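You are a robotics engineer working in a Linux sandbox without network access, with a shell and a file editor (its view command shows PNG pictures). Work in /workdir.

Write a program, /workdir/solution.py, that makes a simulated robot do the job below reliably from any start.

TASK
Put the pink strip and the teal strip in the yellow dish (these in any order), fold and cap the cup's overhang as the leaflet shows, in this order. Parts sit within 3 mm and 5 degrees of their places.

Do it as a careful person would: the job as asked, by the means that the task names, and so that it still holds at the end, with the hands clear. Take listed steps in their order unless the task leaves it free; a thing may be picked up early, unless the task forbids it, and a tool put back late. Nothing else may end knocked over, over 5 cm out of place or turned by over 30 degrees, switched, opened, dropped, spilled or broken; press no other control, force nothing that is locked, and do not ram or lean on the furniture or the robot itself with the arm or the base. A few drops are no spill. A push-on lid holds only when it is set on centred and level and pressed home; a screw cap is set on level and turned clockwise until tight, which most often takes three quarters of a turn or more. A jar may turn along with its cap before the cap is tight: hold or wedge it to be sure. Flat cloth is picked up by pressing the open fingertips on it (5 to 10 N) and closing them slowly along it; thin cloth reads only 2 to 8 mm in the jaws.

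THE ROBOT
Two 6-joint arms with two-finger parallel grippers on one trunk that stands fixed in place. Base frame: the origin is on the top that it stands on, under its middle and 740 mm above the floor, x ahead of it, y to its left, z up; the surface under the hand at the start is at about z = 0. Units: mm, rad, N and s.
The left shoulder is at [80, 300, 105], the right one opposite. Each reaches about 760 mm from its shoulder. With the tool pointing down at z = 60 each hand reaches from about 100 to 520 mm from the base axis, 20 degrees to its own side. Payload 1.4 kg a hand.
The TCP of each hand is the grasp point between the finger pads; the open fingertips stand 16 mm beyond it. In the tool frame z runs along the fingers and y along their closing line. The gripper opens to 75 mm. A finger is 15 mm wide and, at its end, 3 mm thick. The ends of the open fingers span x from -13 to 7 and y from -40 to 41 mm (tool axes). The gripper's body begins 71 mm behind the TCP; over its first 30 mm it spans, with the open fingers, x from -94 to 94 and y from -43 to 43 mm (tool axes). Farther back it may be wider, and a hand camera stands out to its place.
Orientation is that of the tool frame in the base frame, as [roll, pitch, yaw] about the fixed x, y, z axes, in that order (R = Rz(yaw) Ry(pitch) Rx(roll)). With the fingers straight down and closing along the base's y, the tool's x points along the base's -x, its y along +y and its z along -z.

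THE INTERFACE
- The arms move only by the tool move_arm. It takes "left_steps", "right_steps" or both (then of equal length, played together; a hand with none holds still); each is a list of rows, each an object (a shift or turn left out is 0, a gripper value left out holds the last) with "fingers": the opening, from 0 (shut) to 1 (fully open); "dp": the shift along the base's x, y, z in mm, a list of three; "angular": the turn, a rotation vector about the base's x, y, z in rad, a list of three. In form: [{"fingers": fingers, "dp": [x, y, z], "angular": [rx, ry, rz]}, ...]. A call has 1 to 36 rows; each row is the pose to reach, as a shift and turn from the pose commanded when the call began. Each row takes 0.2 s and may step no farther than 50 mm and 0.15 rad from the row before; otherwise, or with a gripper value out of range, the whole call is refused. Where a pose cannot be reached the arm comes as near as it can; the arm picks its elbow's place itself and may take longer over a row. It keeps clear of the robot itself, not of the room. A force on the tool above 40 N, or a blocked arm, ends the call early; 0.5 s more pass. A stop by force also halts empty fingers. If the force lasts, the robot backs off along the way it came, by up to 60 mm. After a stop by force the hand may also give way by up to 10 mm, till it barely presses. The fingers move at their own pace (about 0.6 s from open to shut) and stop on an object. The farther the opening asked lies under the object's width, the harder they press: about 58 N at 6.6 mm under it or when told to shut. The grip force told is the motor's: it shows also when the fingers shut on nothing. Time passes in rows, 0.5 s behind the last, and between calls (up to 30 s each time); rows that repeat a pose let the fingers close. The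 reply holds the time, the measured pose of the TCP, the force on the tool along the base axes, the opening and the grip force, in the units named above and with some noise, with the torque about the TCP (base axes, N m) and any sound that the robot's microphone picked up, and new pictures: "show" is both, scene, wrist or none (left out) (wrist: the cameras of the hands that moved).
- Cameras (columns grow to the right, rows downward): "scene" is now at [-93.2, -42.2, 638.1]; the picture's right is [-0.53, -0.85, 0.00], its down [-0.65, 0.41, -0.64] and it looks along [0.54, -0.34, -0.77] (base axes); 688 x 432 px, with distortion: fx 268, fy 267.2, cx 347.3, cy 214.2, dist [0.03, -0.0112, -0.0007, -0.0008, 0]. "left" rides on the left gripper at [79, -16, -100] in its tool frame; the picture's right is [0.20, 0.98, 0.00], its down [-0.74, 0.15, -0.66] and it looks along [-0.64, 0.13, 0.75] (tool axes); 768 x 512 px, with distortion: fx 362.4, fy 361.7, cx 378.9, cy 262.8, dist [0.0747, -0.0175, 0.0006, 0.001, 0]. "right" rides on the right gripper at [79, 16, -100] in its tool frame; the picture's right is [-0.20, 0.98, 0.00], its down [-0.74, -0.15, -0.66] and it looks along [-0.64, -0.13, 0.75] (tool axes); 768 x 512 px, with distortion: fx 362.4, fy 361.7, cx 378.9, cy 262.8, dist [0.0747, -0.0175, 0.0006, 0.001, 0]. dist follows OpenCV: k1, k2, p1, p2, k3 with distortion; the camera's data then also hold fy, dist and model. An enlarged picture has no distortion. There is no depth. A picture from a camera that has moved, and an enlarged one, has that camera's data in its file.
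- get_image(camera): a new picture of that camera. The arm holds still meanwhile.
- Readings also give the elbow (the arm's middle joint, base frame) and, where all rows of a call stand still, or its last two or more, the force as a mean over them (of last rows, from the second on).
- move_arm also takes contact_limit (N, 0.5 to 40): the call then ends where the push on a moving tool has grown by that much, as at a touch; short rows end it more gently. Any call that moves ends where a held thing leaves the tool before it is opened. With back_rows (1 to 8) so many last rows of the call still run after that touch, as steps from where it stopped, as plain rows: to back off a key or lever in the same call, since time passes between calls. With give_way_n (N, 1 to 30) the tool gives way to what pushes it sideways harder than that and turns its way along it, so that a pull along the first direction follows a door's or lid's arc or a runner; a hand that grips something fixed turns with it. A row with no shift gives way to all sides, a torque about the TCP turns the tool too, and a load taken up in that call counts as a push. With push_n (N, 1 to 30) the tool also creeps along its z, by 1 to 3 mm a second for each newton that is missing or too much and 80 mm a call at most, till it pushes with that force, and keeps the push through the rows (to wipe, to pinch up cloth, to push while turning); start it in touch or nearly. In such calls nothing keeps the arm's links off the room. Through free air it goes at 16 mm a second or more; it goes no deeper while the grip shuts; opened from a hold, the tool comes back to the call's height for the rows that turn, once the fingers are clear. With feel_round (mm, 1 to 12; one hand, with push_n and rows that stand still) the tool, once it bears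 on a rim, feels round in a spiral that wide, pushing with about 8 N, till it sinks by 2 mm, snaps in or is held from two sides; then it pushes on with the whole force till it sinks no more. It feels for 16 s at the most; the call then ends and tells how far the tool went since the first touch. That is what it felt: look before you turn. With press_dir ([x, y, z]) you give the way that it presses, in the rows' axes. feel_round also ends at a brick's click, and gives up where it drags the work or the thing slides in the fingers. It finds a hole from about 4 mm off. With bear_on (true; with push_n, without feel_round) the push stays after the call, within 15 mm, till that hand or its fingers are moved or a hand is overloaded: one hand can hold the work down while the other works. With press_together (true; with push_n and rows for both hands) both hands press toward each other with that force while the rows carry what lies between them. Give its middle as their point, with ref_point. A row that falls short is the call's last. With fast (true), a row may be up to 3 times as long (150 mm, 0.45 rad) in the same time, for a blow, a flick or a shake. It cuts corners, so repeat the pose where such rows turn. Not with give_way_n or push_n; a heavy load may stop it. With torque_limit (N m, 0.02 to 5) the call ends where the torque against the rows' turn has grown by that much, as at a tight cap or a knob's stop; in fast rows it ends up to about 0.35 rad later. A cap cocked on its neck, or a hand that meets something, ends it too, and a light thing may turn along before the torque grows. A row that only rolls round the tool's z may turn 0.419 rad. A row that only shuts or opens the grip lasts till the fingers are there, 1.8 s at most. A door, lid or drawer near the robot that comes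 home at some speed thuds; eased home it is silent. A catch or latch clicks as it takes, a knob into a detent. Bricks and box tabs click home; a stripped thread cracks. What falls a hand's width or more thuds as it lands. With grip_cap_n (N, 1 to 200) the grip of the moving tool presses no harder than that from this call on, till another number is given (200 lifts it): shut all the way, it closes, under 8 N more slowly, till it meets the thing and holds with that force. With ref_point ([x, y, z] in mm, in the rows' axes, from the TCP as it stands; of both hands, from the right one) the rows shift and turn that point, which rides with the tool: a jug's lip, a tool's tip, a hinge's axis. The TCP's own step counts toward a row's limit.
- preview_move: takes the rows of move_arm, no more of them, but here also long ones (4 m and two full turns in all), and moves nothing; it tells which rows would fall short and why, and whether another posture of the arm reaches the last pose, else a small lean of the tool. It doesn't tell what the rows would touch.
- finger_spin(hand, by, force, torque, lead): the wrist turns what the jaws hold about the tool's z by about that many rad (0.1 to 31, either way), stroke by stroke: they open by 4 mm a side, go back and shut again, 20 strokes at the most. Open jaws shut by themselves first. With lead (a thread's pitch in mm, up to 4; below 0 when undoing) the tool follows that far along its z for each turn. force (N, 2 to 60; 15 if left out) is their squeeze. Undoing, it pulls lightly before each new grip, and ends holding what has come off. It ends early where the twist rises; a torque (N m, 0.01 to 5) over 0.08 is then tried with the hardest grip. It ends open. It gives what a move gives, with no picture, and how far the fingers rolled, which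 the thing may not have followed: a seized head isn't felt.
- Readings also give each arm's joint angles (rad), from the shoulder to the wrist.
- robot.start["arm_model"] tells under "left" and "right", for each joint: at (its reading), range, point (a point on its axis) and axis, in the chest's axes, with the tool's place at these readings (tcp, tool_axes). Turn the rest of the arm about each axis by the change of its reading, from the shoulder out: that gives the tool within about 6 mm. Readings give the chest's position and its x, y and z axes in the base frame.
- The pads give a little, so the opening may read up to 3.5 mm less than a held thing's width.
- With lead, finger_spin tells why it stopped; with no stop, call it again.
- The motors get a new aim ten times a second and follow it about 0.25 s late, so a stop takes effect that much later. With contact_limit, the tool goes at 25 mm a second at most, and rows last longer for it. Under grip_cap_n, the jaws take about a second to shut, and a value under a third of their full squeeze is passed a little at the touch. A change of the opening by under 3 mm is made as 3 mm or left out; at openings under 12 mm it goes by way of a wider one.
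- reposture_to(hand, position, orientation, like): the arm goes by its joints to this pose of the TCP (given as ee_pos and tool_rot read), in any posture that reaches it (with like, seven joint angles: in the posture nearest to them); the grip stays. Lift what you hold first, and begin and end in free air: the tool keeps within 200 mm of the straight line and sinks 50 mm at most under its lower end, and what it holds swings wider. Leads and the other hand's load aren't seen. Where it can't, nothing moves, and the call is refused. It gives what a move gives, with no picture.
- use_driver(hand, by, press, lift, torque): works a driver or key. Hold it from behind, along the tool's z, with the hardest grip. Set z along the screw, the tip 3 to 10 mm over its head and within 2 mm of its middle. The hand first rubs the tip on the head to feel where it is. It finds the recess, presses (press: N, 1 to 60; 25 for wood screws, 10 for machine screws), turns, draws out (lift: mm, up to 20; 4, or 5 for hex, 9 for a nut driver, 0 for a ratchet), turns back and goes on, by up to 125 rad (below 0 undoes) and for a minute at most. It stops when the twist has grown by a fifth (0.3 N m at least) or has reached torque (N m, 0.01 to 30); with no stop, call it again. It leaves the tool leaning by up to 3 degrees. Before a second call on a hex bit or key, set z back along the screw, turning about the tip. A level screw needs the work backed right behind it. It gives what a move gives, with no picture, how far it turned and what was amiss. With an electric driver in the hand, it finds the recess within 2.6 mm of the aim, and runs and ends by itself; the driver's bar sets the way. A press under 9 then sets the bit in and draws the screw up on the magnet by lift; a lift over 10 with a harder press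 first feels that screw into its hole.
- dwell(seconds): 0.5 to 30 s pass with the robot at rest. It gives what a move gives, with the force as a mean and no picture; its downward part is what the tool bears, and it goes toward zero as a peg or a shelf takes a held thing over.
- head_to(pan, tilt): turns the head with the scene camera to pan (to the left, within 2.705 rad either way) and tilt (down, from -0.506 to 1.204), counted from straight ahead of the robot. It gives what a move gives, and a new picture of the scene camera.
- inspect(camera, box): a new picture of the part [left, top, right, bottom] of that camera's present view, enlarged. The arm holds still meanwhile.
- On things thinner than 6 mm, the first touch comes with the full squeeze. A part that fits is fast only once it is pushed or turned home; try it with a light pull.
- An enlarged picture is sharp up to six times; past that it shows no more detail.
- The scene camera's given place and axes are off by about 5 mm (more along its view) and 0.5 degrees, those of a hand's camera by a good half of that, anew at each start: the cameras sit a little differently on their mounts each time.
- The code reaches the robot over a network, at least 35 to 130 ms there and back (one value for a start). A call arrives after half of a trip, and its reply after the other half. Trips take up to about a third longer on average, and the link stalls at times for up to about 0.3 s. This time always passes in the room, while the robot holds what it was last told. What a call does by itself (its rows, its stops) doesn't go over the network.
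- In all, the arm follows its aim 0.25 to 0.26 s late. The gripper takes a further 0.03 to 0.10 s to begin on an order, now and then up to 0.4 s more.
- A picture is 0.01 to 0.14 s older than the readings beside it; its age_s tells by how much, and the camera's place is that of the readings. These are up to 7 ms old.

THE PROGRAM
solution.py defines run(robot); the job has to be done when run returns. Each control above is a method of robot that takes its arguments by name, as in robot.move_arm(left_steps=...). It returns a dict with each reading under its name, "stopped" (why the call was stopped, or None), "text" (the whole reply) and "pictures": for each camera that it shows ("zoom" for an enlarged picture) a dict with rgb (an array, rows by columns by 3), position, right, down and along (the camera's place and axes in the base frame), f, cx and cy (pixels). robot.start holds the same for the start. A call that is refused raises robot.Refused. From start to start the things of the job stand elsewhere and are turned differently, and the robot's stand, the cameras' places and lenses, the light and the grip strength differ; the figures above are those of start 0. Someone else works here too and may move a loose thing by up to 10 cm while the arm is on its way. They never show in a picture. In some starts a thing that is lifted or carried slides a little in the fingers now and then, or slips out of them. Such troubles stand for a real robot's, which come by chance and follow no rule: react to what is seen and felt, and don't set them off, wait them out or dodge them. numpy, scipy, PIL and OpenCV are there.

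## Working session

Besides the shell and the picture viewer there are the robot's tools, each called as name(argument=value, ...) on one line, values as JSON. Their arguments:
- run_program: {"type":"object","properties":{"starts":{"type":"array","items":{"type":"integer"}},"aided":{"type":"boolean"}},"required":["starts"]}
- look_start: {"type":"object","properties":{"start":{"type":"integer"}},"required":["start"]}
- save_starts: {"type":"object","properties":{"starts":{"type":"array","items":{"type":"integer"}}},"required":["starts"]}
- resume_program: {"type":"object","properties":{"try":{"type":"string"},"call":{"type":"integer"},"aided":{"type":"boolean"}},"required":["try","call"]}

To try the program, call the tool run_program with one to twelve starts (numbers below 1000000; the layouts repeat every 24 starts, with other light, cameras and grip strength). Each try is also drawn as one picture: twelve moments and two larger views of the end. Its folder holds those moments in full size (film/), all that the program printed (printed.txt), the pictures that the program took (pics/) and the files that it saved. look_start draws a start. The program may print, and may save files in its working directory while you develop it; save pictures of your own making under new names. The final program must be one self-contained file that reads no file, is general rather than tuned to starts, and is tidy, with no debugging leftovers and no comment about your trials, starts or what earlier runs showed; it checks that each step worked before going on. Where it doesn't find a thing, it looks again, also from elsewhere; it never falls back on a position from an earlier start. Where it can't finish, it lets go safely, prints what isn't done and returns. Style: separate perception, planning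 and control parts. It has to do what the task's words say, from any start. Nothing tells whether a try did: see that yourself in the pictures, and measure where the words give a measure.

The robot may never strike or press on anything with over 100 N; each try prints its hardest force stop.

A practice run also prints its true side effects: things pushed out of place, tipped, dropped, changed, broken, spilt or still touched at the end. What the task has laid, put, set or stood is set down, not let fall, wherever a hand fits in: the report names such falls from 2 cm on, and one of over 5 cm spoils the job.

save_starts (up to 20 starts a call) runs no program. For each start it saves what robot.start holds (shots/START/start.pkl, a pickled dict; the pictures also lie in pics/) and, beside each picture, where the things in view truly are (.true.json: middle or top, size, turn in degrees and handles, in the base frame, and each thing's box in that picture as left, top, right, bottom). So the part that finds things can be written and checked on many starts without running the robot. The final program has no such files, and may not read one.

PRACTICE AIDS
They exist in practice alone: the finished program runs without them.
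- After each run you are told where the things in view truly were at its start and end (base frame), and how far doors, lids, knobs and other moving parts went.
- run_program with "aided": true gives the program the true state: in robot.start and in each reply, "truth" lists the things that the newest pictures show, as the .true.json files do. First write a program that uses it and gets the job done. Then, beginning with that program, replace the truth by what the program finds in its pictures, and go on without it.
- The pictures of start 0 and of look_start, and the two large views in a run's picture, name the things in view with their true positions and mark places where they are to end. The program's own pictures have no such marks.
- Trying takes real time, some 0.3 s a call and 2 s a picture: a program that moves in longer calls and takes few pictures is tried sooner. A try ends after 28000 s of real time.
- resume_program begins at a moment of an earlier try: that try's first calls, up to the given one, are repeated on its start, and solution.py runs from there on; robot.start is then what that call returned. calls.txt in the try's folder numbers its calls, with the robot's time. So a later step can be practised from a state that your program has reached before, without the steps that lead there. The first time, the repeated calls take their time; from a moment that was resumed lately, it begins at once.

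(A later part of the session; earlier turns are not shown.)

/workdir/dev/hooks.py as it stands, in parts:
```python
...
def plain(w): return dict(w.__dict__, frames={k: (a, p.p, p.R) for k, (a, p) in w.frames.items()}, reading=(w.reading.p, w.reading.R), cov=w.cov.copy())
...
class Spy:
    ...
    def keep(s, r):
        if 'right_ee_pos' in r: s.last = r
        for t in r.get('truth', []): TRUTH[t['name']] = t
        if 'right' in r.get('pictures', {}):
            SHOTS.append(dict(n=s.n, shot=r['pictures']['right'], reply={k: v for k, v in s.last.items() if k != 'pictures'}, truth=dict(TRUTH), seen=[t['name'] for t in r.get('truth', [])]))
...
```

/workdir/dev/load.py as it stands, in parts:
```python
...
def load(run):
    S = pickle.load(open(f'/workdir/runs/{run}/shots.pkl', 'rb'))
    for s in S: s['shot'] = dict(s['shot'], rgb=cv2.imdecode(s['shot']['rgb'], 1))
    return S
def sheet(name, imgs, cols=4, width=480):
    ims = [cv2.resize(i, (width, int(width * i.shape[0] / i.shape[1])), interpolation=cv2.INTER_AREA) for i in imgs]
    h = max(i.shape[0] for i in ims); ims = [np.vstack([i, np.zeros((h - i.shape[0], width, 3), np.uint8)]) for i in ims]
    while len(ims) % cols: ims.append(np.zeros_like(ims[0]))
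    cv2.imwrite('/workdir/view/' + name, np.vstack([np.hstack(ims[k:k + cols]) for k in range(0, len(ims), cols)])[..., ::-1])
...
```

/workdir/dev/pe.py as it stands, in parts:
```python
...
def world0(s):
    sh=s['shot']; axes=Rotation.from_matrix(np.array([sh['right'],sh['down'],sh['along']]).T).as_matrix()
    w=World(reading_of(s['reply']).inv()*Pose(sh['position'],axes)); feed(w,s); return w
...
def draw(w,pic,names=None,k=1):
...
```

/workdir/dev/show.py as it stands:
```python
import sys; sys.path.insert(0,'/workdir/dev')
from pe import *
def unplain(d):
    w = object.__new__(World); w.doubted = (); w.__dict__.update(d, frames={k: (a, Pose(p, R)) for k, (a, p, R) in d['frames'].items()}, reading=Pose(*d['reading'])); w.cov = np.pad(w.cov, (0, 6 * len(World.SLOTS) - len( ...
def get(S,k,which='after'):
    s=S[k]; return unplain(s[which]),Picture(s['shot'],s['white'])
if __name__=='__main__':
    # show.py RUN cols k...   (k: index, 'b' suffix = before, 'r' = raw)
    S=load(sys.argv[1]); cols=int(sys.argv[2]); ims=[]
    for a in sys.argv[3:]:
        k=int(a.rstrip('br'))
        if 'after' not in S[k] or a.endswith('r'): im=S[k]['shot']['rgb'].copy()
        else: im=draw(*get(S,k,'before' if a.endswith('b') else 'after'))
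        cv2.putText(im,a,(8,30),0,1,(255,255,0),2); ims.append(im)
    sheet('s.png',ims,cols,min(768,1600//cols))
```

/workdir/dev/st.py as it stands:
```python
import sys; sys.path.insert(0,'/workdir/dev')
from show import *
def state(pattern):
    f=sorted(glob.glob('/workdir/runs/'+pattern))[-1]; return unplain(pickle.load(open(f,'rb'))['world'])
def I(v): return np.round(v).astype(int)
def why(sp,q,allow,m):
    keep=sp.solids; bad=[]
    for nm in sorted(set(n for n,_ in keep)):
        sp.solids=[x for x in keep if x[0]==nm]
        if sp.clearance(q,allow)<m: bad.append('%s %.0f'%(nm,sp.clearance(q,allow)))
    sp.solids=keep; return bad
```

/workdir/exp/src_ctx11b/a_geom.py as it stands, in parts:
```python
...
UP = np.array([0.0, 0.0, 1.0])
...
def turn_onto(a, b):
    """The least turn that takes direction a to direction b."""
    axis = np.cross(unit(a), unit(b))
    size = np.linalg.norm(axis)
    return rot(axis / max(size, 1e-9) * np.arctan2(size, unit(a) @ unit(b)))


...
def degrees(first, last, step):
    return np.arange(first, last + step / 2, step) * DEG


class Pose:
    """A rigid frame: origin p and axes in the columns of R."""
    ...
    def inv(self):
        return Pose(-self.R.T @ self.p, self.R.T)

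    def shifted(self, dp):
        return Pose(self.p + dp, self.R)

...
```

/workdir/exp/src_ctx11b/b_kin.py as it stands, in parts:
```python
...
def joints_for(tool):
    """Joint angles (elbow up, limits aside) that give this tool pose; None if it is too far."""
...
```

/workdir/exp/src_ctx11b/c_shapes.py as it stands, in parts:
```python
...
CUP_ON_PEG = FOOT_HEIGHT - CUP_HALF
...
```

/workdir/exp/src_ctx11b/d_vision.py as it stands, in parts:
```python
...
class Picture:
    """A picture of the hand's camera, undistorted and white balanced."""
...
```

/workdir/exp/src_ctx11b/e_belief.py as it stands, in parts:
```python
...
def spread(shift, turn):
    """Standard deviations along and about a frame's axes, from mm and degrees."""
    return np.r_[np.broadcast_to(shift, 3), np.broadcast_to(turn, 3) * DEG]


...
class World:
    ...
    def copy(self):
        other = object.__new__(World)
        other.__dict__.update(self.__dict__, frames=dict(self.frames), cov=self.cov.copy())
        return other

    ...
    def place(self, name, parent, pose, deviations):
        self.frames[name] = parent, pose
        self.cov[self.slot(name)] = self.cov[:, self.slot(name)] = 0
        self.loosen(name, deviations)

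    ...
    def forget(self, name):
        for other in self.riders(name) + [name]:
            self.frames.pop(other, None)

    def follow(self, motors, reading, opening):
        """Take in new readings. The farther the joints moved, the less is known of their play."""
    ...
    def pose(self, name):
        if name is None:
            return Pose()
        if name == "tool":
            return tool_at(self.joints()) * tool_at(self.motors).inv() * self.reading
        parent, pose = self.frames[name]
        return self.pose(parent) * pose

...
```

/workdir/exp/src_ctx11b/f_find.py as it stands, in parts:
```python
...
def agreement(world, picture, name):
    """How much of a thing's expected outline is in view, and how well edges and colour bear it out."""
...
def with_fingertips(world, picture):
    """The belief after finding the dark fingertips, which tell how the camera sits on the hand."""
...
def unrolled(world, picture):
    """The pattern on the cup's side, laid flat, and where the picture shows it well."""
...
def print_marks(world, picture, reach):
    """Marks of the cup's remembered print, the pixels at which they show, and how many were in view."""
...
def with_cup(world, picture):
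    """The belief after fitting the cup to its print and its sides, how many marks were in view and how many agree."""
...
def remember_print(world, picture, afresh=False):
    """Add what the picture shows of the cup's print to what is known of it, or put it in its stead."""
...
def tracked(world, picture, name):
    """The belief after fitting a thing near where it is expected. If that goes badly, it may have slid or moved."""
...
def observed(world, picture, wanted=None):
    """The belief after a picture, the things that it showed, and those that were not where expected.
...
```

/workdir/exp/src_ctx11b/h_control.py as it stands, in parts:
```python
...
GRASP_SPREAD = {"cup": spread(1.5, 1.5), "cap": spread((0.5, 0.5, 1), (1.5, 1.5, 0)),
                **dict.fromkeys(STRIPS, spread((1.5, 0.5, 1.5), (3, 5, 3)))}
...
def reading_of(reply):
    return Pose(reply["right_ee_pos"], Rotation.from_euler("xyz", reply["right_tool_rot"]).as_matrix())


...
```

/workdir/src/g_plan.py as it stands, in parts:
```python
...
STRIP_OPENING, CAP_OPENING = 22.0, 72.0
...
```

View /workdir/view/s.png

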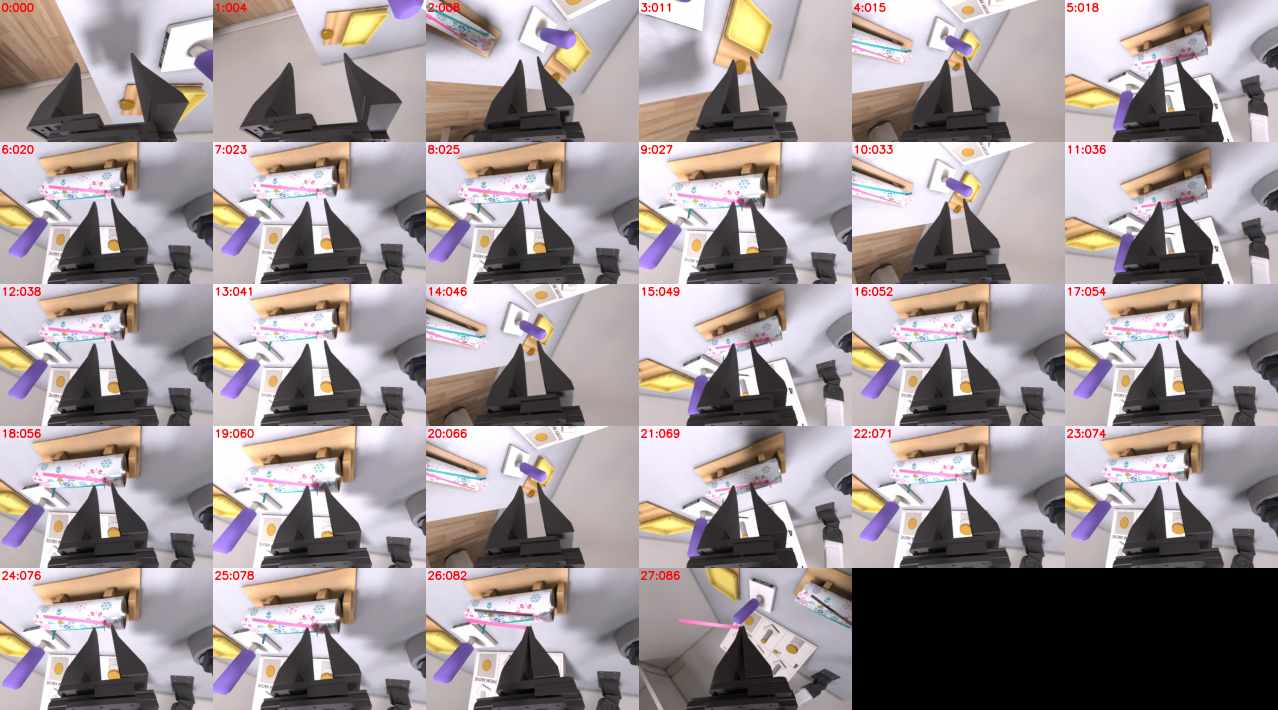

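```bash
cd /workdir && cat src/e_belief.py src/h_control.py && cat dev/pe.py
```

```text
# ================================================================ perception: what is where

# A joint lies off its motor's reading by a fixed offset, by its sag, and by a play that changes as it moves.
OFFSET_SPREAD = np.array([0, 1.3, 1.2, 1.5, 1.3, 2.5]) * DEG
SAG = np.array([0, 0.55, 0.3, 0.9, 0, 0]) * DEG
PLAY_SPREAD = np.array([0.37, 0.22, 0.45, 0.35, 0.5, 0.4]) * DEG
MOUNT_SPREAD = np.r_[2.2, 2.2, 3.8, np.full(3, 0.35 * DEG)]


def spread(shift, turn):
    """Standard deviations along and about a frame's axes, from mm and degrees."""
    return np.r_[np.broadcast_to(shift, 3), np.broadcast_to(turn, 3) * DEG]


def levers(q):
    """How much of the arm's weight hangs on each joint, roughly from 0 to 1."""
    upper, fore, wrist, tool = link_frames(q)
    out = [(point - upper.p) @ heading(q[0]) for point in (fore.p, wrist.p, tool((-44, 0, -110)))]
    return np.array([0, (out[1] + out[2]) / 1000, (out[1] + out[2] - 2 * out[0]) / 600, (out[2] - out[1]) / 130, 0, 0])


class World:
    """A Kalman filter over the arm's joint errors and the poses of its camera and of the things.

    Each frame hangs on a parent (None for the table, or "tool"); its error is a twist along its own axes.
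    """

    SLOTS = ("offsets", "play", "camera", "rest", "cup", "pink", "teal", "peg", "dish", "cap", "board")

    def __init__(self, mount):
        self.offsets, self.play = np.zeros(6), np.zeros(6)
        self.frames = {}
        self.cup_print = None
        self.doubted = ()  # things that may have been moved anywhere since they were last seen
        self.cov = np.diag(np.r_[OFFSET_SPREAD, PLAY_SPREAD, np.zeros(6 * len(self.SLOTS) - 12)] ** 2)
        self.motors, self.reading, self.opening = None, None, FULL_OPENING
        self.place("camera", "tool", mount, MOUNT_SPREAD)

    def copy(self):
        other = object.__new__(World)
        other.__dict__.update(self.__dict__, frames=dict(self.frames), cov=self.cov.copy())
        return other

    def slot(self, name):
        first = 6 * self.SLOTS.index(name)
        return slice(first, first + 6)

    def things(self):
        return [name for name in self.frames if name != "camera"]

    def chain(self, name):
        """A frame and all that it hangs on."""
        return [] if name is None else ["tool"] if name == "tool" else [name] + self.chain(self.frames[name][0])

    def riders(self, name):
        """The things that hang on a frame."""
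        return [other for other in self.things() if name in self.chain(other)[1:]]

    def place(self, name, parent, pose, deviations):
        self.frames[name] = parent, pose
        self.cov[self.slot(name)] = self.cov[:, self.slot(name)] = 0
        self.loosen(name, deviations)

    def rehang(self, name, parent, deviations):
        self.place(name, parent, self.pose(parent).inv() * self.pose(name), deviations)

    def loosen(self, name, deviations):
        self.cov[self.slot(name), self.slot(name)] += np.diag(np.square(deviations))

    def forget(self, name):
        for other in self.riders(name) + [name]:
            self.frames.pop(other, None)

    def follow(self, motors, reading, opening):
        """Take in new readings. The farther the joints moved, the less is known of their play."""
        if self.motors is not None:
            kept, play = np.exp(-np.sqrt(np.linalg.norm(motors - self.motors) / 0.8)), self.slot("play")
            self.play = self.play * kept
            self.cov[play] *= kept
            self.cov[:, play] *= kept
            self.loosen("play", PLAY_SPREAD * np.sqrt(1 - kept ** 2))
        self.motors, self.reading, self.opening = motors, reading, opening

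    def error(self, q):
        return self.offsets + self.play + SAG * levers(q)

    def joints(self):
        return self.motors + self.error(self.motors)

    def pose(self, name):
        if name is None:
            return Pose()
        if name == "tool":
            return tool_at(self.joints()) * tool_at(self.motors).inv() * self.reading
        parent, pose = self.frames[name]
        return self.pose(parent) * pose

    def view_of(self, name):
        return self.pose("camera").inv() * self.pose(name)

    def seen_from_camera(self, name):
        """The pieces of a thing, or of the hand, in the camera's frame, but for those of a strip behind the cup."""
        view = self.view_of(name)
        pieces = [view(piece) for piece in (hand_pieces(self.opening) if name == "tool" else PIECES[name])]
        if name in STRIPS and self.frames[name][0] == "cup":
            cup = self.view_of("cup").inv()
            middles = cup([piece.mean(axis=0) for piece in pieces])
            facing = (unit(middles * [1, 1, 0]) * unit(cup.p - middles)).sum(axis=1)
            return [piece for k, piece in enumerate(pieces) if k == 0 or facing[k] > 0.2]
        return pieces

    def corrected(self, change):
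        other = self.copy()
        other.change = change
        other.offsets, other.play = self.offsets + change[:6], self.play + change[6:12]
        for name, (parent, pose) in self.frames.items():
            other.frames[name] = parent, pose.nudged(change[self.slot(name)])
        return other

    def slopes(self, name, points, directions):
        """How far points of a thing move along directions, as the camera sees it, with each error."""
        slopes = np.zeros((len(points), len(self.cov)))
        for sign, frames in ((1, self.chain(name)), (-1, self.chain("camera"))):
            for frame in frames:
                if frame == "tool":
                    moves = np.array([(directions * np.cross(axis, points - point)).sum(axis=1)
                                      for point, axis in zip(*joint_axes(self.joints()))]).T
                    slopes[:, :12] += sign * np.c_[moves, moves]
                else:
                    pose = self.pose(frame)
                    moments = np.cross(points - pose.p, directions)
                    slopes[:, self.slot(frame)] += sign * np.c_[directions @ pose.R, moments @ pose.R]
        return slopes

    def pixel_slopes(self, picture, name, points, across):
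        """How far points of a thing (in the camera's frame) move along directions in the picture with each error."""
        depth = np.maximum(points[:, 2:], NEAREST)
        sideways = across * picture.K[[0, 1], [0, 1]] / depth
        directions = np.c_[sideways, -(sideways * points[:, :2] / depth).sum(axis=1)]
        camera = self.pose("camera")
        return self.slopes(name, camera(points), directions @ camera.R.T)

    def outline_misfit(self, picture, name, pixels):
        """How far pixels lie outside a thing's outline, and how each error changes that."""
        distance, normal, source = nearest_on_outline(picture, self.seen_from_camera(name), pixels)
        return distance, -self.pixel_slopes(picture, name, source, normal)

    def mark_misfit(self, picture, name, marks, pixels):
        """How far marks on a thing show from the given pixels, and how each error changes that."""
        points = self.view_of(name)(marks)
        slopes = self.pixel_slopes(picture, name, points.repeat(2, axis=0), np.tile(np.eye(2), (len(points), 1)))
        return (picture.pixels(points) - pixels).ravel(), slopes

    def doubt(self, slopes):
        """The standard deviation of quantities with these slopes."""
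        return np.sqrt(np.maximum(((slopes @ self.cov) * slopes).sum(axis=1), 0))

    def surprise(self, other, name):
        """By how many standard deviations another belief has a thing elsewhere, as seen from the camera."""
        place = self.pose(name).p
        shift = self.pose("camera")(other.view_of(name).p) - place
        slopes = self.slopes(name, np.tile(place, (3, 1)), np.eye(3))
        return np.sqrt(shift @ np.linalg.solve(slopes @ self.cov @ slopes.T + np.eye(3), shift))

    def fitted(self, misfit, widest, noise, count, start=None):
        """The belief that makes misfit(belief) small, stray measurements aside, beginning at the belief start.

        As neighbouring measurements err alike, all of them together weigh no more than count do.
        """
        size = len(self.cov)
        world, change = (self, np.zeros(size)) if start in (None, self) else (start, start.change)
        first_gate = np.clip(2.5 * self.doubt(misfit(world)[1]) + 3, 4, widest)
        for progress in (0, 0, 0.2, 0.4, 0.6, 0.8, 1, 1):
            distance, slopes = misfit(world)
            gate = first_gate ** (1 - progress) * (3.3 * noise) ** progress
            weight = np.maximum(1 - (distance / gate) ** 2, 0) ** 2
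            weight *= min(1, count / max(weight.sum(), 1)) / (0.8 * noise + 0.06 * gate) ** 2
            cov = np.linalg.solve(np.eye(size) + self.cov @ (slopes.T * weight) @ slopes, self.cov)
            change = cov @ (slopes.T * weight) @ (slopes @ change - distance)
            world = self.corrected(change)
        world.cov = (cov + cov.T) / 2
        return world


# ================================================================ control

LEAST_WIDTH = {"pink": 0.2, "teal": 0.2, "cup": 45, "cap": 45}  # what the jaws read while they hold a thing
GRASP_SPREAD = {"cup": spread(1.5, 1.5), "cap": spread((0.5, 0.5, 1), (1.5, 1.5, 0)),
                **dict.fromkeys(STRIPS, spread((1.5, 0.5, 1.5), (3, 5, 3)))}


class GiveUp(Exception):
    """The job cannot go on."""


class Dropped(Exception):
    """The thing in hand is gone."""


def reading_of(reply):
    return Pose(reply["right_ee_pos"], Rotation.from_euler("xyz", reply["right_tool_rot"]).as_matrix())


class Arm:
    """The right arm and its camera. Poses given to it are true poses, as far as the world is known."""

    def __init__(self, robot):
        self.robot = robot
        shot = robot.start["pictures"]["right"]
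        self.aim = reading_of(robot.start)  # the pose last commanded
        self.lead = Pose()  # from the reading to the command, in free air
        axes = Rotation.from_matrix(np.array([shot["right"], shot["down"], shot["along"]]).T).as_matrix()
        self.world = World(self.aim.inv() * Pose(shot["position"], axes))
        self.sounds = []
        self.load, self.source = None, None  # the thing in hand, and the tool's pose at which it was taken
        self.take(robot.start)

    def take(self, reply):
        self.reply = reply
        self.sounds += re.findall("click|snap", reply["text"])
        motors = np.array(reply["right_joint angles"])[[0, 1, 3, 4, 5, 6]]
        self.world.follow(motors, reading_of(reply), reply["right_gripper_width"])

    @property
    def tool(self):
        return self.world.pose("tool")

    def command_for(self, q):
        pose = tool_at(q - self.world.error(q))
        return Pose(pose.p + self.lead.p, self.lead.R @ pose.R)

    def play(self, commands, opening=None, step=30.0, **options):
        """Run through commanded poses. False if the arm was stopped on the way."""
        poses = [self.aim]
        for command in commands:
            begin = poses[-1]
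            shift, turn = begin.gap(command)
            ends = [joints_for(pose) for pose in (begin, command)]
            swing = 0 if any(q is None for q in ends) else np.abs(ends[1] - ends[0]).max()
            count = 1 + int(max(shift / step, turn / 0.12, swing / 0.13))
            poses += [begin.towards(command, (k + 1) / count) for k in range(count)]
        for first in range(1, len(poses), 36):
            part = poses[first:first + 36]
            rows = [{"dp": (pose.p - self.aim.p).tolist(), "angular": rotvec(pose.R @ self.aim.R.T).tolist()}
                    for pose in part]
            if opening is not None:
                rows[0]["fingers"] = opening / FULL_OPENING
            self.take(self.robot.move_arm(right_steps=rows, **options))
            if self.reply["stopped"] or "out of reach" in self.reply["text"]:
                self.aim, self.lead = self.world.reading, Pose()
                self.check_load()
                return False
            self.aim = part[-1]
            self.check_load()
        return True

    def check_load(self):
        if self.load and self.world.opening < LEAST_WIDTH[self.load]:
            raise Dropped

    def note_lead(self):
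        """Learn how far from their command the soft joints come to rest. Small changes are mostly chance."""
        reading = self.world.reading
        lead = Pose(self.aim.p - reading.p, self.aim.R @ reading.R.T)
        change = self.lead.gap(lead)[0]
        self.lead = self.lead.towards(lead, change ** 2 / (change ** 2 + 2.5 ** 2))

    def slide(self, poses, opening=None, step=12.0, **options):
        """Go straight from pose to pose."""
        joints = [joints_for(pose) for pose in poses]
        if any(q is None for q in joints):
            return False
        return self.play([self.command_for(q) for q in joints + joints[-1:]], opening, step, **options)

    def settle(self, pose, within=2.0, **options):
        """Go straight to a pose in free air, and make up for it where the arm comes to rest beside it."""
        lead = self.lead
        for _ in range(4):
            if not self.slide([pose], **options):
                return False
            self.note_lead()
            if self.lead.gap(lead)[0] > 7:  # something is in the way
                self.lead = lead
                return False
            if self.tool.gap(pose)[0] < within:
                return True
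        return self.tool.gap(pose)[0] < within + 3

    def travel(self, pose, space, opening=None):
        """Go to a pose on a clear route."""
        goal = space.joints(pose)
        route = None if goal is None else space.route(goal)
        if route is None:
            return False
        commands = []
        for a, b in zip(route, route[1:]):
            shift, turn = tool_at(a).gap(tool_at(b))
            count = 1 + int(max(shift / 22, turn / 0.09, np.abs(b - a).max() / 0.08))
            shares = np.arange(1, count + 3) / (count + 2)
            eased = (shares + np.sin(shares * np.pi / 2) ** 2) / 2
            commands += [self.command_for(a + t * (b - a)) for t in eased]
        arrived = self.play(commands + commands[-1:], opening, step=45)
        if arrived:
            self.note_lead()
        return arrived

    def grip(self, opening, **options):
        """Set the fingers and tell the gap that they come to."""
        self.play([self.aim] * 4, opening, **options)
        return self.world.opening

    def press(self, pose, force):
        """Press straight down with the fingertips at this pose, and ease off again."""
        q = joints_for(pose)
        self.play([self.command_for(bearing_down(q, share * force)) for share in (0, 0.5, 1, 1, 1, 1, 0.5, 0)], step=5)

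    def seize(self, name, point, squeeze):
        """Shut the fingers on a thing, which brings a point of it between them. False if they do not meet it."""
        self.grip(0, grip_cap_n=squeeze)
        if self.world.opening >= LEAST_WIDTH[name]:
            self.load, self.source = name, self.tool
            hold = self.tool.inv() * self.world.pose(name)
            self.world.place(name, "tool", hold.shifted(-hold(point) * [0, 1, 0]), GRASP_SPREAD[name])
        return self.load is not None

    def release(self, opening):
        self.load = None
        self.grip(opening)

    def shoot(self):
        return self.robot.get_image(camera="right")["pictures"]["right"]
import sys; sys.path.insert(0,'/workdir/dev')
from load import *
g=G(); globals().update(g)
np.set_printoptions(precision=1, suppress=True, linewidth=200)
NAMES={'rest':'wooden cup rest','peg':'purple cup peg','dish':'yellow dish','cap':'gold foot cap','cup':'slim cup'}
def world0(s):
    sh=s['shot']; axes=Rotation.from_matrix(np.array([sh['right'],sh['down'],sh['along']]).T).as_matrix()
    w=World(reading_of(s['reply']).inv()*Pose(sh['position'],axes)); feed(w,s); return w
def feed(w,s):
    r=s['reply']; w.follow(np.array(r['right_joint angles'])[[0,1,3,4,5,6]],reading_of(r),r['right_gripper_width'])
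def draw(w,pic,names=None,k=1):
    im=np.clip(pic.rgb,0,255).astype(np.uint8).copy()
    if k!=1: im=cv2.resize(im,None,fx=k,fy=k,interpolation=cv2.INTER_CUBIC)
    for n in names or ['tool']+w.things():
        ps=w.seen_from_camera(n); m=np.zeros(im.shape[:2],np.uint8)
        for p in ps:
            if p[:,2].max()>10: cv2.fillConvexPoly(m,cv2.convexHull((((pic.pixels(p)+.5)*k-.5)*8).astype(np.int32)),1,shift=3)
        cv2.drawContours(im,cv2.findContours(m,cv2.RETR_LIST,cv2.CHAIN_APPROX_NONE)[0],-1,(255,0,0) if n in('tool','teal') else (0,255,0) if n!='cup' else (0,0,255),1)
    return im
```

```bash
cd /workdir && export PYTHONPATH=$PYTHONPATH:dev && cat > exp/t_530.py <<'E'
from st import *
import json
S=load('062_start530350'); white=S[1]['white']
s0=S[0]; w=world0(s0); mount=w.frames['camera'][1]
fs=sorted(glob.glob('/workdir/runs/061_start530350/pics/*_right.png'))
r=S[44]['reply']; dq=np.array(r['right_joint angles'])[[0,1,3,4,5,6]]-joints_for(reading_of(r))
ims={}; keep={}
def shot(k,opening):
    global pic
    j=json.load(open(fs[k][:-3]+'json')); j['rgb']=cv2.imread(fs[k])[...,::-1].copy()
    cam=Pose(j['position'],Rotation.from_matrix(np.array([j['right'],j['down'],j['along']]).T).as_matrix()); r=cam*mount.inv()
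    w.follow(joints_for(r)+dq,r,opening); pic=Picture(j,white)
def look(k,opening,wanted=None):
    global w,seen
    shot(k,opening); keep[k]=(w.copy(),pic)
    tr=ag=0
    if 'cup' in w.frames: _,tr,ag=with_cup(w,pic)
    w,seen,missed=observed(w,pic,wanted)
    print(k,sorted(seen),missed or '','marks',tr,ag,'cup',w.pose('cup').p.round(1) if 'cup' in w.frames else '','cam',(w.frames['camera'][1].p-mount.p).round(1),'off',np.degrees(w.offsets).round(1),flush=True)
    ims[k]=draw(w,pic); cv2.putText(ims[k],str(k),(8,30),0,1,(255,255,0),2)
def learn():
    if 'cup' not in seen: remember_print(w,pic,True); print('   learnt')
def peg(k,o):
    w.doubted=('peg',); look(k,o,'peg'); w.doubted=()
def seize(n,point):
    hold=w.pose('tool').inv()*w.pose(n); w.place(n,'tool',hold.shifted(-hold(point)*[0,1,0]),GRASP_SPREAD[n])
O=STRIP_OPENING
for k in (0,1):
    shot(k,75); w=observed(with_fingertips(w,pic),pic)[0]
look(2,O); look(3,O)
for a,b in ((4,10),(10,14),(14,20),(20,26)):
    peg(a,O); look(a+1,O,'rest'); learn()
    for k in range(a+2,b): look(k,O,'pink')
w.forget('pink')
peg(31,14); look(32,14,'rest'); learn()
for k in range(33,37): look(k,O,'teal')
w.forget('teal'); look(41,14,'dish'); peg(42,14); look(43,14,'rest'); learn()
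for k in range(44,48): look(k,75,'cup')
seize('cup',[0,0,22]); look(48,53.3); look(49,53.3,'peg'); look(50,53.3); look(51,53.3)
cup=w.pose('cup'); seat=Pose(w.pose('peg').p+CUP_ON_PEG*UP,turn_onto(cup.R[:,2],UP)@cup.R); w.place('cup','peg',w.pose('peg').inv()*seat,spread((1.2,1.2,0.2),(0.6,0.6,2)))
look(52,75); learn()
for k in range(53,61): look(k,0)
look(61,0,'cap')
for k in range(62,66): look(k,72,'cap')
seize('cap',[0,0,5]); look(66,58.8); look(67,58.8); look(68,58.8,'cup'); look(69,58.8); look(70,58.8,'cup');  look(71,58.8)
sheet('s.png',[ims[k] for k in (5,6,9,52,53,60,67,68,69)],3,500)
pickle.dump({k:(plain(v[0]) if 'plain' in globals() else None) for k,v in keep.items()},open('/tmp/keep.pkl','wb'))
E
python exp/t_530.py
```

```text
2 ['cap', 'dish', 'peg', 'pink', 'rest', 'teal']  marks 0 0 cup [ 232.9 -175.3   50.2] cam [ 2.4  2.4 -2.5] off [-0.  -0.3 -0.3 -0.8  0.2  3. ]
3 ['cap', 'dish']  marks 0 0 cup [ 233.1 -174.8   50.2] cam [ 2.4  2.4 -2.6] off [-0.  -0.2 -0.4 -0.9  0.2  3.1]
4 ['cap', 'dish', 'peg', 'pink', 'rest', 'teal']  marks 0 0 cup [ 237.5 -174.6   50. ] cam [ 2.5  2.2 -2.6] off [-0.   0.6 -1.1 -0.9  0.5  3.2]
5 ['dish', 'peg', 'pink', 'rest']  marks 0 0 cup [ 236.9 -176.4   49.6] cam [ 2.2  2.1 -2.8] off [-0.   0.6 -1.2 -0.8  0.5  3. ]
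   learnt
6 ['cup', 'dish', 'peg', 'pink', 'rest', 'teal']  marks 17 16 cup [ 235.6 -177.    49.5] cam [ 2.1  2.1 -2.9] off [-0.   0.5 -1.  -0.6  0.5  2.6]
7 ['cup', 'dish', 'peg', 'pink', 'rest', 'teal']  marks 21 21 cup [ 235.6 -176.7   49.6] cam [ 2.   2.2 -2.9] off [-0.   0.5 -1.1 -0.6  0.4  2.6]
8 ['cup', 'dish', 'peg', 'pink', 'rest', 'teal']  marks 17 17 cup [ 235.5 -176.7   49.5] cam [ 2.   2.2 -3. ] off [-0.   0.5 -1.  -0.6  0.5  2.6]
9 ['cup', 'peg', 'rest', 'teal'] {'pink'} marks 16 16 cup [ 235.4 -176.8   49.6] cam [ 2.   2.2 -3. ] off [-0.   0.5 -1.  -0.6  0.5  2.6]
10 ['cap', 'dish', 'peg', 'rest', 'teal'] {'pink'} marks 4 0 cup [ 235.8 -177.    49.4] cam [ 2.1  2.2 -2.8] off [-0.   0.6 -1.1 -0.6  0.5  2.6]
11 ['cup', 'dish', 'peg', 'pink', 'rest']  marks 16 16 cup [ 235.8 -176.9   49.4] cam [ 2.1  2.2 -2.8] off [-0.   0.6 -1.1 -0.6  0.5  2.5]
12 ['cup', 'dish', 'peg', 'pink', 'rest', 'teal']  marks 20 20 cup [ 235.5 -177.    49.5] cam [ 2.1  2.3 -2.9] off [-0.   0.6 -1.  -0.6  0.5  2.4]
13 ['cup', 'dish', 'peg', 'rest', 'teal'] {'pink'} marks 21 20 cup [ 235.5 -176.9   49.5] cam [ 2.   2.3 -2.9] off [-0.   0.5 -1.  -0.6  0.5  2.5]
14 ['cap', 'dish', 'peg', 'pink', 'rest', 'teal']  marks 4 0 cup [ 235.7 -177.1   49.4] cam [ 2.1  2.2 -2.8] off [-0.   0.6 -1.1 -0.5  0.5  2.5]
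15 ['cup', 'dish', 'peg', 'pink', 'rest']  marks 16 16 cup [ 235.8 -177.    49.4] cam [ 2.1  2.3 -2.8] off [-0.   0.6 -1.1 -0.6  0.5  2.4]
16 ['cup', 'dish', 'peg', 'pink', 'rest', 'teal']  marks 21 20 cup [ 235.6 -177.    49.4] cam [ 2.1  2.3 -2.8] off [-0.   0.6 -1.1 -0.5  0.5  2.4]
17 ['cup', 'dish', 'peg', 'pink', 'rest', 'teal']  marks 21 20 cup [ 235.6 -176.9   49.5] cam [ 2.1  2.3 -2.8] off [-0.   0.6 -1.1 -0.5  0.5  2.4]
18 ['cup', 'peg', 'pink', 'rest', 'teal']  marks 19 19 cup [ 235.6 -177.    49.5] cam [ 2.1  2.3 -2.8] off [-0.   0.6 -1.1 -0.5  0.5  2.4]
19 ['cup', 'peg', 'rest', 'teal'] {'pink'} marks 15 15 cup [ 235.5 -177.    49.5] cam [ 2.1  2.3 -2.8] off [-0.   0.6 -1.  -0.5  0.5  2.4]
20 ['cap', 'dish', 'peg', 'pink', 'rest', 'teal']  marks 4 0 cup [ 235.7 -177.1   49.4] cam [ 2.2  2.3 -2.8] off [-0.   0.6 -1.1 -0.5  0.5  2.4]
21 ['cup', 'dish', 'peg', 'pink', 'rest']  marks 16 16 cup [ 235.7 -177.1   49.4] cam [ 2.2  2.3 -2.8] off [-0.   0.6 -1.1 -0.5  0.5  2.4]
22 ['cup', 'dish', 'peg', 'pink', 'rest', 'teal']  marks 21 20 cup [ 235.6 -177.    49.4] cam [ 2.1  2.3 -2.8] off [-0.   0.6 -1.1 -0.5  0.5  2.3]
23 ['cup', 'dish', 'peg', 'pink', 'rest', 'teal']  marks 22 21 cup [ 235.6 -177.    49.5] cam [ 2.1  2.3 -2.8] off [-0.   0.6 -1.1 -0.5  0.5  2.3]
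24 ['cup', 'dish', 'peg', 'pink', 'rest', 'teal']  marks 18 18 cup [ 235.6 -177.    49.5] cam [ 2.1  2.3 -2.8] off [-0.   0.6 -1.  -0.5  0.5  2.3]
25 ['cup', 'peg', 'pink', 'rest', 'teal']  marks 17 17 cup [ 235.6 -177.    49.5] cam [ 2.1  2.3 -2.8] off [-0.   0.6 -1.  -0.5  0.5  2.3]
31 ['cap', 'dish', 'peg', 'rest', 'teal']  marks 5 0 cup [ 235.7 -177.1   49.5] cam [ 2.1  2.3 -2.8] off [-0.   0.6 -1.1 -0.5  0.5  2.3]
32 ['cup', 'dish', 'peg', 'rest']  marks 20 19 cup [ 235.7 -177.    49.5] cam [ 2.2  2.3 -2.8] off [-0.   0.6 -1.1 -0.5  0.5  2.3]
33 ['cup', 'dish', 'peg', 'teal']  marks 25 23 cup [ 235.4 -177.2   49.5] cam [ 2.1  2.3 -2.8] off [-0.   0.6 -1.1 -0.5  0.5  2.4]
34 ['cup', 'dish', 'peg', 'teal']  marks 37 34 cup [ 235.3 -177.2   49.6] cam [ 2.1  2.3 -2.8] off [-0.   0.6 -1.1 -0.4  0.5  2.4]
35 ['cup', 'dish', 'teal']  marks 40 36 cup [ 235.2 -177.2   49.6] cam [ 2.1  2.4 -2.8] off [-0.   0.5 -1.1 -0.4  0.5  2.4]
36 ['cup', 'teal']  marks 41 37 cup [ 235.2 -177.3   49.6] cam [ 2.1  2.4 -2.8] off [-0.   0.5 -1.1 -0.4  0.5  2.4]
41 ['dish']  marks 0 0 cup [ 234.9 -177.5   49.6] cam [ 2.1  2.4 -2.8] off [-0.   0.5 -1.1 -0.4  0.5  2.5]
42 ['cap', 'cup', 'dish', 'peg', 'rest']  marks 23 12 cup [ 235.  -177.4   49.5] cam [ 2.1  2.4 -2.8] off [-0.   0.5 -1.1 -0.5  0.6  2.5]
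43 ['cup', 'dish', 'peg', 'rest']  marks 40 39 cup [ 235.  -177.3   49.6] cam [ 2.1  2.4 -2.8] off [-0.   0.5 -1.1 -0.5  0.5  2.5]
44 ['cup', 'rest']  marks 70 53 cup [ 234.7 -177.5   49.7] cam [ 2.1  2.5 -2.7] off [-0.   0.5 -1.1 -0.4  0.6  2.5]
45 ['cup', 'rest']  marks 74 51 cup [ 234.6 -177.5   49.7] cam [ 2.1  2.6 -2.7] off [-0.   0.5 -1.2 -0.4  0.5  2.5]
46 ['cup', 'rest']  marks 75 56 cup [ 234.6 -177.4   49.8] cam [ 2.1  2.6 -2.7] off [-0.   0.5 -1.2 -0.3  0.5  2.5]
47 ['cup', 'rest']  marks 71 54 cup [ 234.5 -177.3   49.8] cam [ 2.1  2.6 -2.7] off [-0.   0.5 -1.2 -0.3  0.5  2.5]
48 ['cup', 'rest']  marks 57 42 cup [ 241.8 -175.4   81.4] cam [ 2.1  2.6 -2.7] off [-0.   0.5 -1.2 -0.3  0.5  2.5]
49 ['cup', 'peg']  marks 56 46 cup [449.  -55.7 273.9] cam [ 2.1  2.6 -2.7] off [-0.   0.5 -1.2 -0.3  0.5  2.5]
50 ['cup']  marks 57 35 cup [ 491.3 -104.4  283.1] cam [ 2.1  2.6 -2.7] off [-0.   0.5 -1.2 -0.3  0.5  2.5]
51 ['cup']  marks 55 30 cup [ 490.8 -104.2  110. ] cam [ 2.1  2.6 -2.7] off [-0.   0.5 -1.2 -0.3  0.5  2.5]
52 ['cup']  marks 74 51 cup [ 491.6 -105.2  113. ] cam [ 2.1  2.6 -2.8] off [-0.   0.5 -1.2 -0.4  0.5  2.5]
53 ['cap', 'cup', 'dish']  marks 33 22 cup [ 491.6 -105.   112.9] cam [ 2.1  2.6 -2.8] off [-0.   0.5 -1.2 -0.3  0.5  2.5]
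54 ['cap', 'dish']  marks 4 0 cup [ 491.6 -105.   112.9] cam [ 2.   2.6 -2.8] off [-0.   0.5 -1.2 -0.3  0.5  2.5]
55 ['cap']  marks 0 0 cup [ 491.6 -104.9  112.9] cam [ 2.   2.6 -2.8] off [-0.   0.5 -1.3 -0.3  0.5  2.5]
56 ['cap', 'cup', 'dish']  marks 25 13 cup [ 491.6 -104.9  112.9] cam [ 2.   2.6 -2.8] off [-0.   0.5 -1.3 -0.3  0.5  2.5]
57 ['cap', 'cup', 'dish']  marks 20 13 cup [ 491.8 -104.9  112.8] cam [ 2.   2.6 -2.8] off [-0.   0.5 -1.3 -0.3  0.5  2.5]
58 ['cap', 'dish']  marks 0 0 cup [ 491.8 -104.9  112.8] cam [ 2.   2.6 -2.8] off [-0.   0.5 -1.3 -0.3  0.5  2.5]
59 ['cap', 'cup']  marks 13 12 cup [ 491.6 -104.9  112.8] cam [ 2.   2.6 -2.8] off [-0.   0.5 -1.3 -0.3  0.5  2.5]
60 ['cap', 'cup', 'dish']  marks 46 33 cup [ 491.5 -104.5  112.8] cam [ 2.   2.6 -2.8] off [-0.   0.5 -1.3 -0.3  0.5  2.5]
61 ['cap']  marks 0 0 cup [ 491.5 -104.5  112.8] cam [ 2.   2.6 -2.8] off [-0.   0.5 -1.3 -0.3  0.5  2.5]
62 ['cap']  marks 0 0 cup [ 491.5 -104.5  112.8] cam [ 2.   2.6 -2.8] off [-0.   0.5 -1.3 -0.3  0.4  2.5]
63 ['cap']  marks 0 0 cup [ 491.4 -104.5  112.8] cam [ 2.   2.6 -2.8] off [-0.   0.5 -1.3 -0.3  0.4  2.5]
64 ['cap']  marks 0 0 cup [ 491.3 -104.6  112.8] cam [ 2.   2.6 -2.8] off [-0.   0.4 -1.3 -0.3  0.5  2.6]
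65 ['cap']  marks 0 0 cup [ 491.3 -104.6  112.8] cam [ 2.   2.6 -2.8] off [-0.   0.4 -1.3 -0.3  0.5  2.6]
66 ['cap']  marks 0 0 cup [ 491.3 -104.6  112.8] cam [ 2.   2.6 -2.8] off [-0.   0.4 -1.3 -0.3  0.5  2.6]
67 ['cap', 'cup', 'dish']  marks 12 8 cup [ 491.1 -104.1  112.8] cam [ 2.   2.6 -2.8] off [-0.   0.4 -1.3 -0.3  0.4  2.5]
68 ['cap', 'cup', 'dish']  marks 33 24 cup [ 491.1 -104.2  112.8] cam [ 2.   2.6 -2.7] off [-0.   0.5 -1.3 -0.3  0.4  2.5]
69 ['cap', 'cup', 'dish']  marks 16 9 cup [ 491.  -104.   112.8] cam [ 2.   2.6 -2.7] off [-0.   0.5 -1.3 -0.3  0.4  2.5]
70 ['cap', 'cup', 'dish']  marks 33 23 cup [ 491.  -104.1  112.8] cam [ 2.   2.6 -2.7] off [-0.   0.5 -1.3 -0.3  0.4  2.5]
71 ['cap', 'cup', 'dish']  marks 14 8 cup [ 490.9 -103.9  112.8] cam [ 2.   2.6 -2.7] off [-0.   0.5 -1.3 -0.3  0.4  2.5]
```

```bash
cd /workdir && export PYTHONPATH=$PYTHONPATH:dev && cat >> exp/t_530.py <<'E'
out=[]
for k in (52,60,67,68,69):
    w_,p_=keep[k]; cur,shown=unrolled(w_,p_); pat,known=w_.cup_print
    f=lambda a,m: np.where(m[...,None],np.clip(170+a*330,0,255),60).astype(np.uint8)
    out+= [f(pat,known),f(cur,shown)] if k in(52,67) else [f(cur,shown)]
    for reach in (36,16,5):
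        m,px,tr=print_marks(w_,p_,reach); print(k,reach,len(m),tr)
top=np.hstack(out); top=cv2.resize(top,(1500,int(top.shape[0]*1500/top.shape[1])))
row=np.hstack([cv2.resize(ims[k],(500,333)) for k in (9,67,68)])
cv2.imwrite('view/s.png',np.vstack([top,row])[...,::-1])
for k in (6,7,8,9,13,19,25):
    w_,p_=keep[k]; t=tracked(w_,p_,'pink'); print(k,np.round(agreement(t,p_,'pink'),2))
E
python exp/t_530.py | tail -24
```

```text
70 ['cap', 'cup', 'dish']  marks 33 23 cup [ 491.  -104.1  112.8] cam [ 2.   2.6 -2.7] off [-0.   0.5 -1.3 -0.3  0.4  2.5]
71 ['cap', 'cup', 'dish']  marks 14 8 cup [ 490.9 -103.9  112.8] cam [ 2.   2.6 -2.7] off [-0.   0.5 -1.3 -0.3  0.4  2.5]
52 36 71 76
52 16 68 76
52 5 67 76
60 36 43 46
60 16 43 46
60 5 39 46
67 36 13 14
67 16 12 14
67 5 1 14
68 36 31 33
68 16 30 33
68 5 30 33
69 36 15 17
69 16 15 17
69 5 9 17
6 [1. 1.]
7 [1.  0.7]
8 [1. 1.]
9 [0.9 0.3]
13 [1.  0.2]
19 [0.9 0.2]
25 [0.9 1. ]
```

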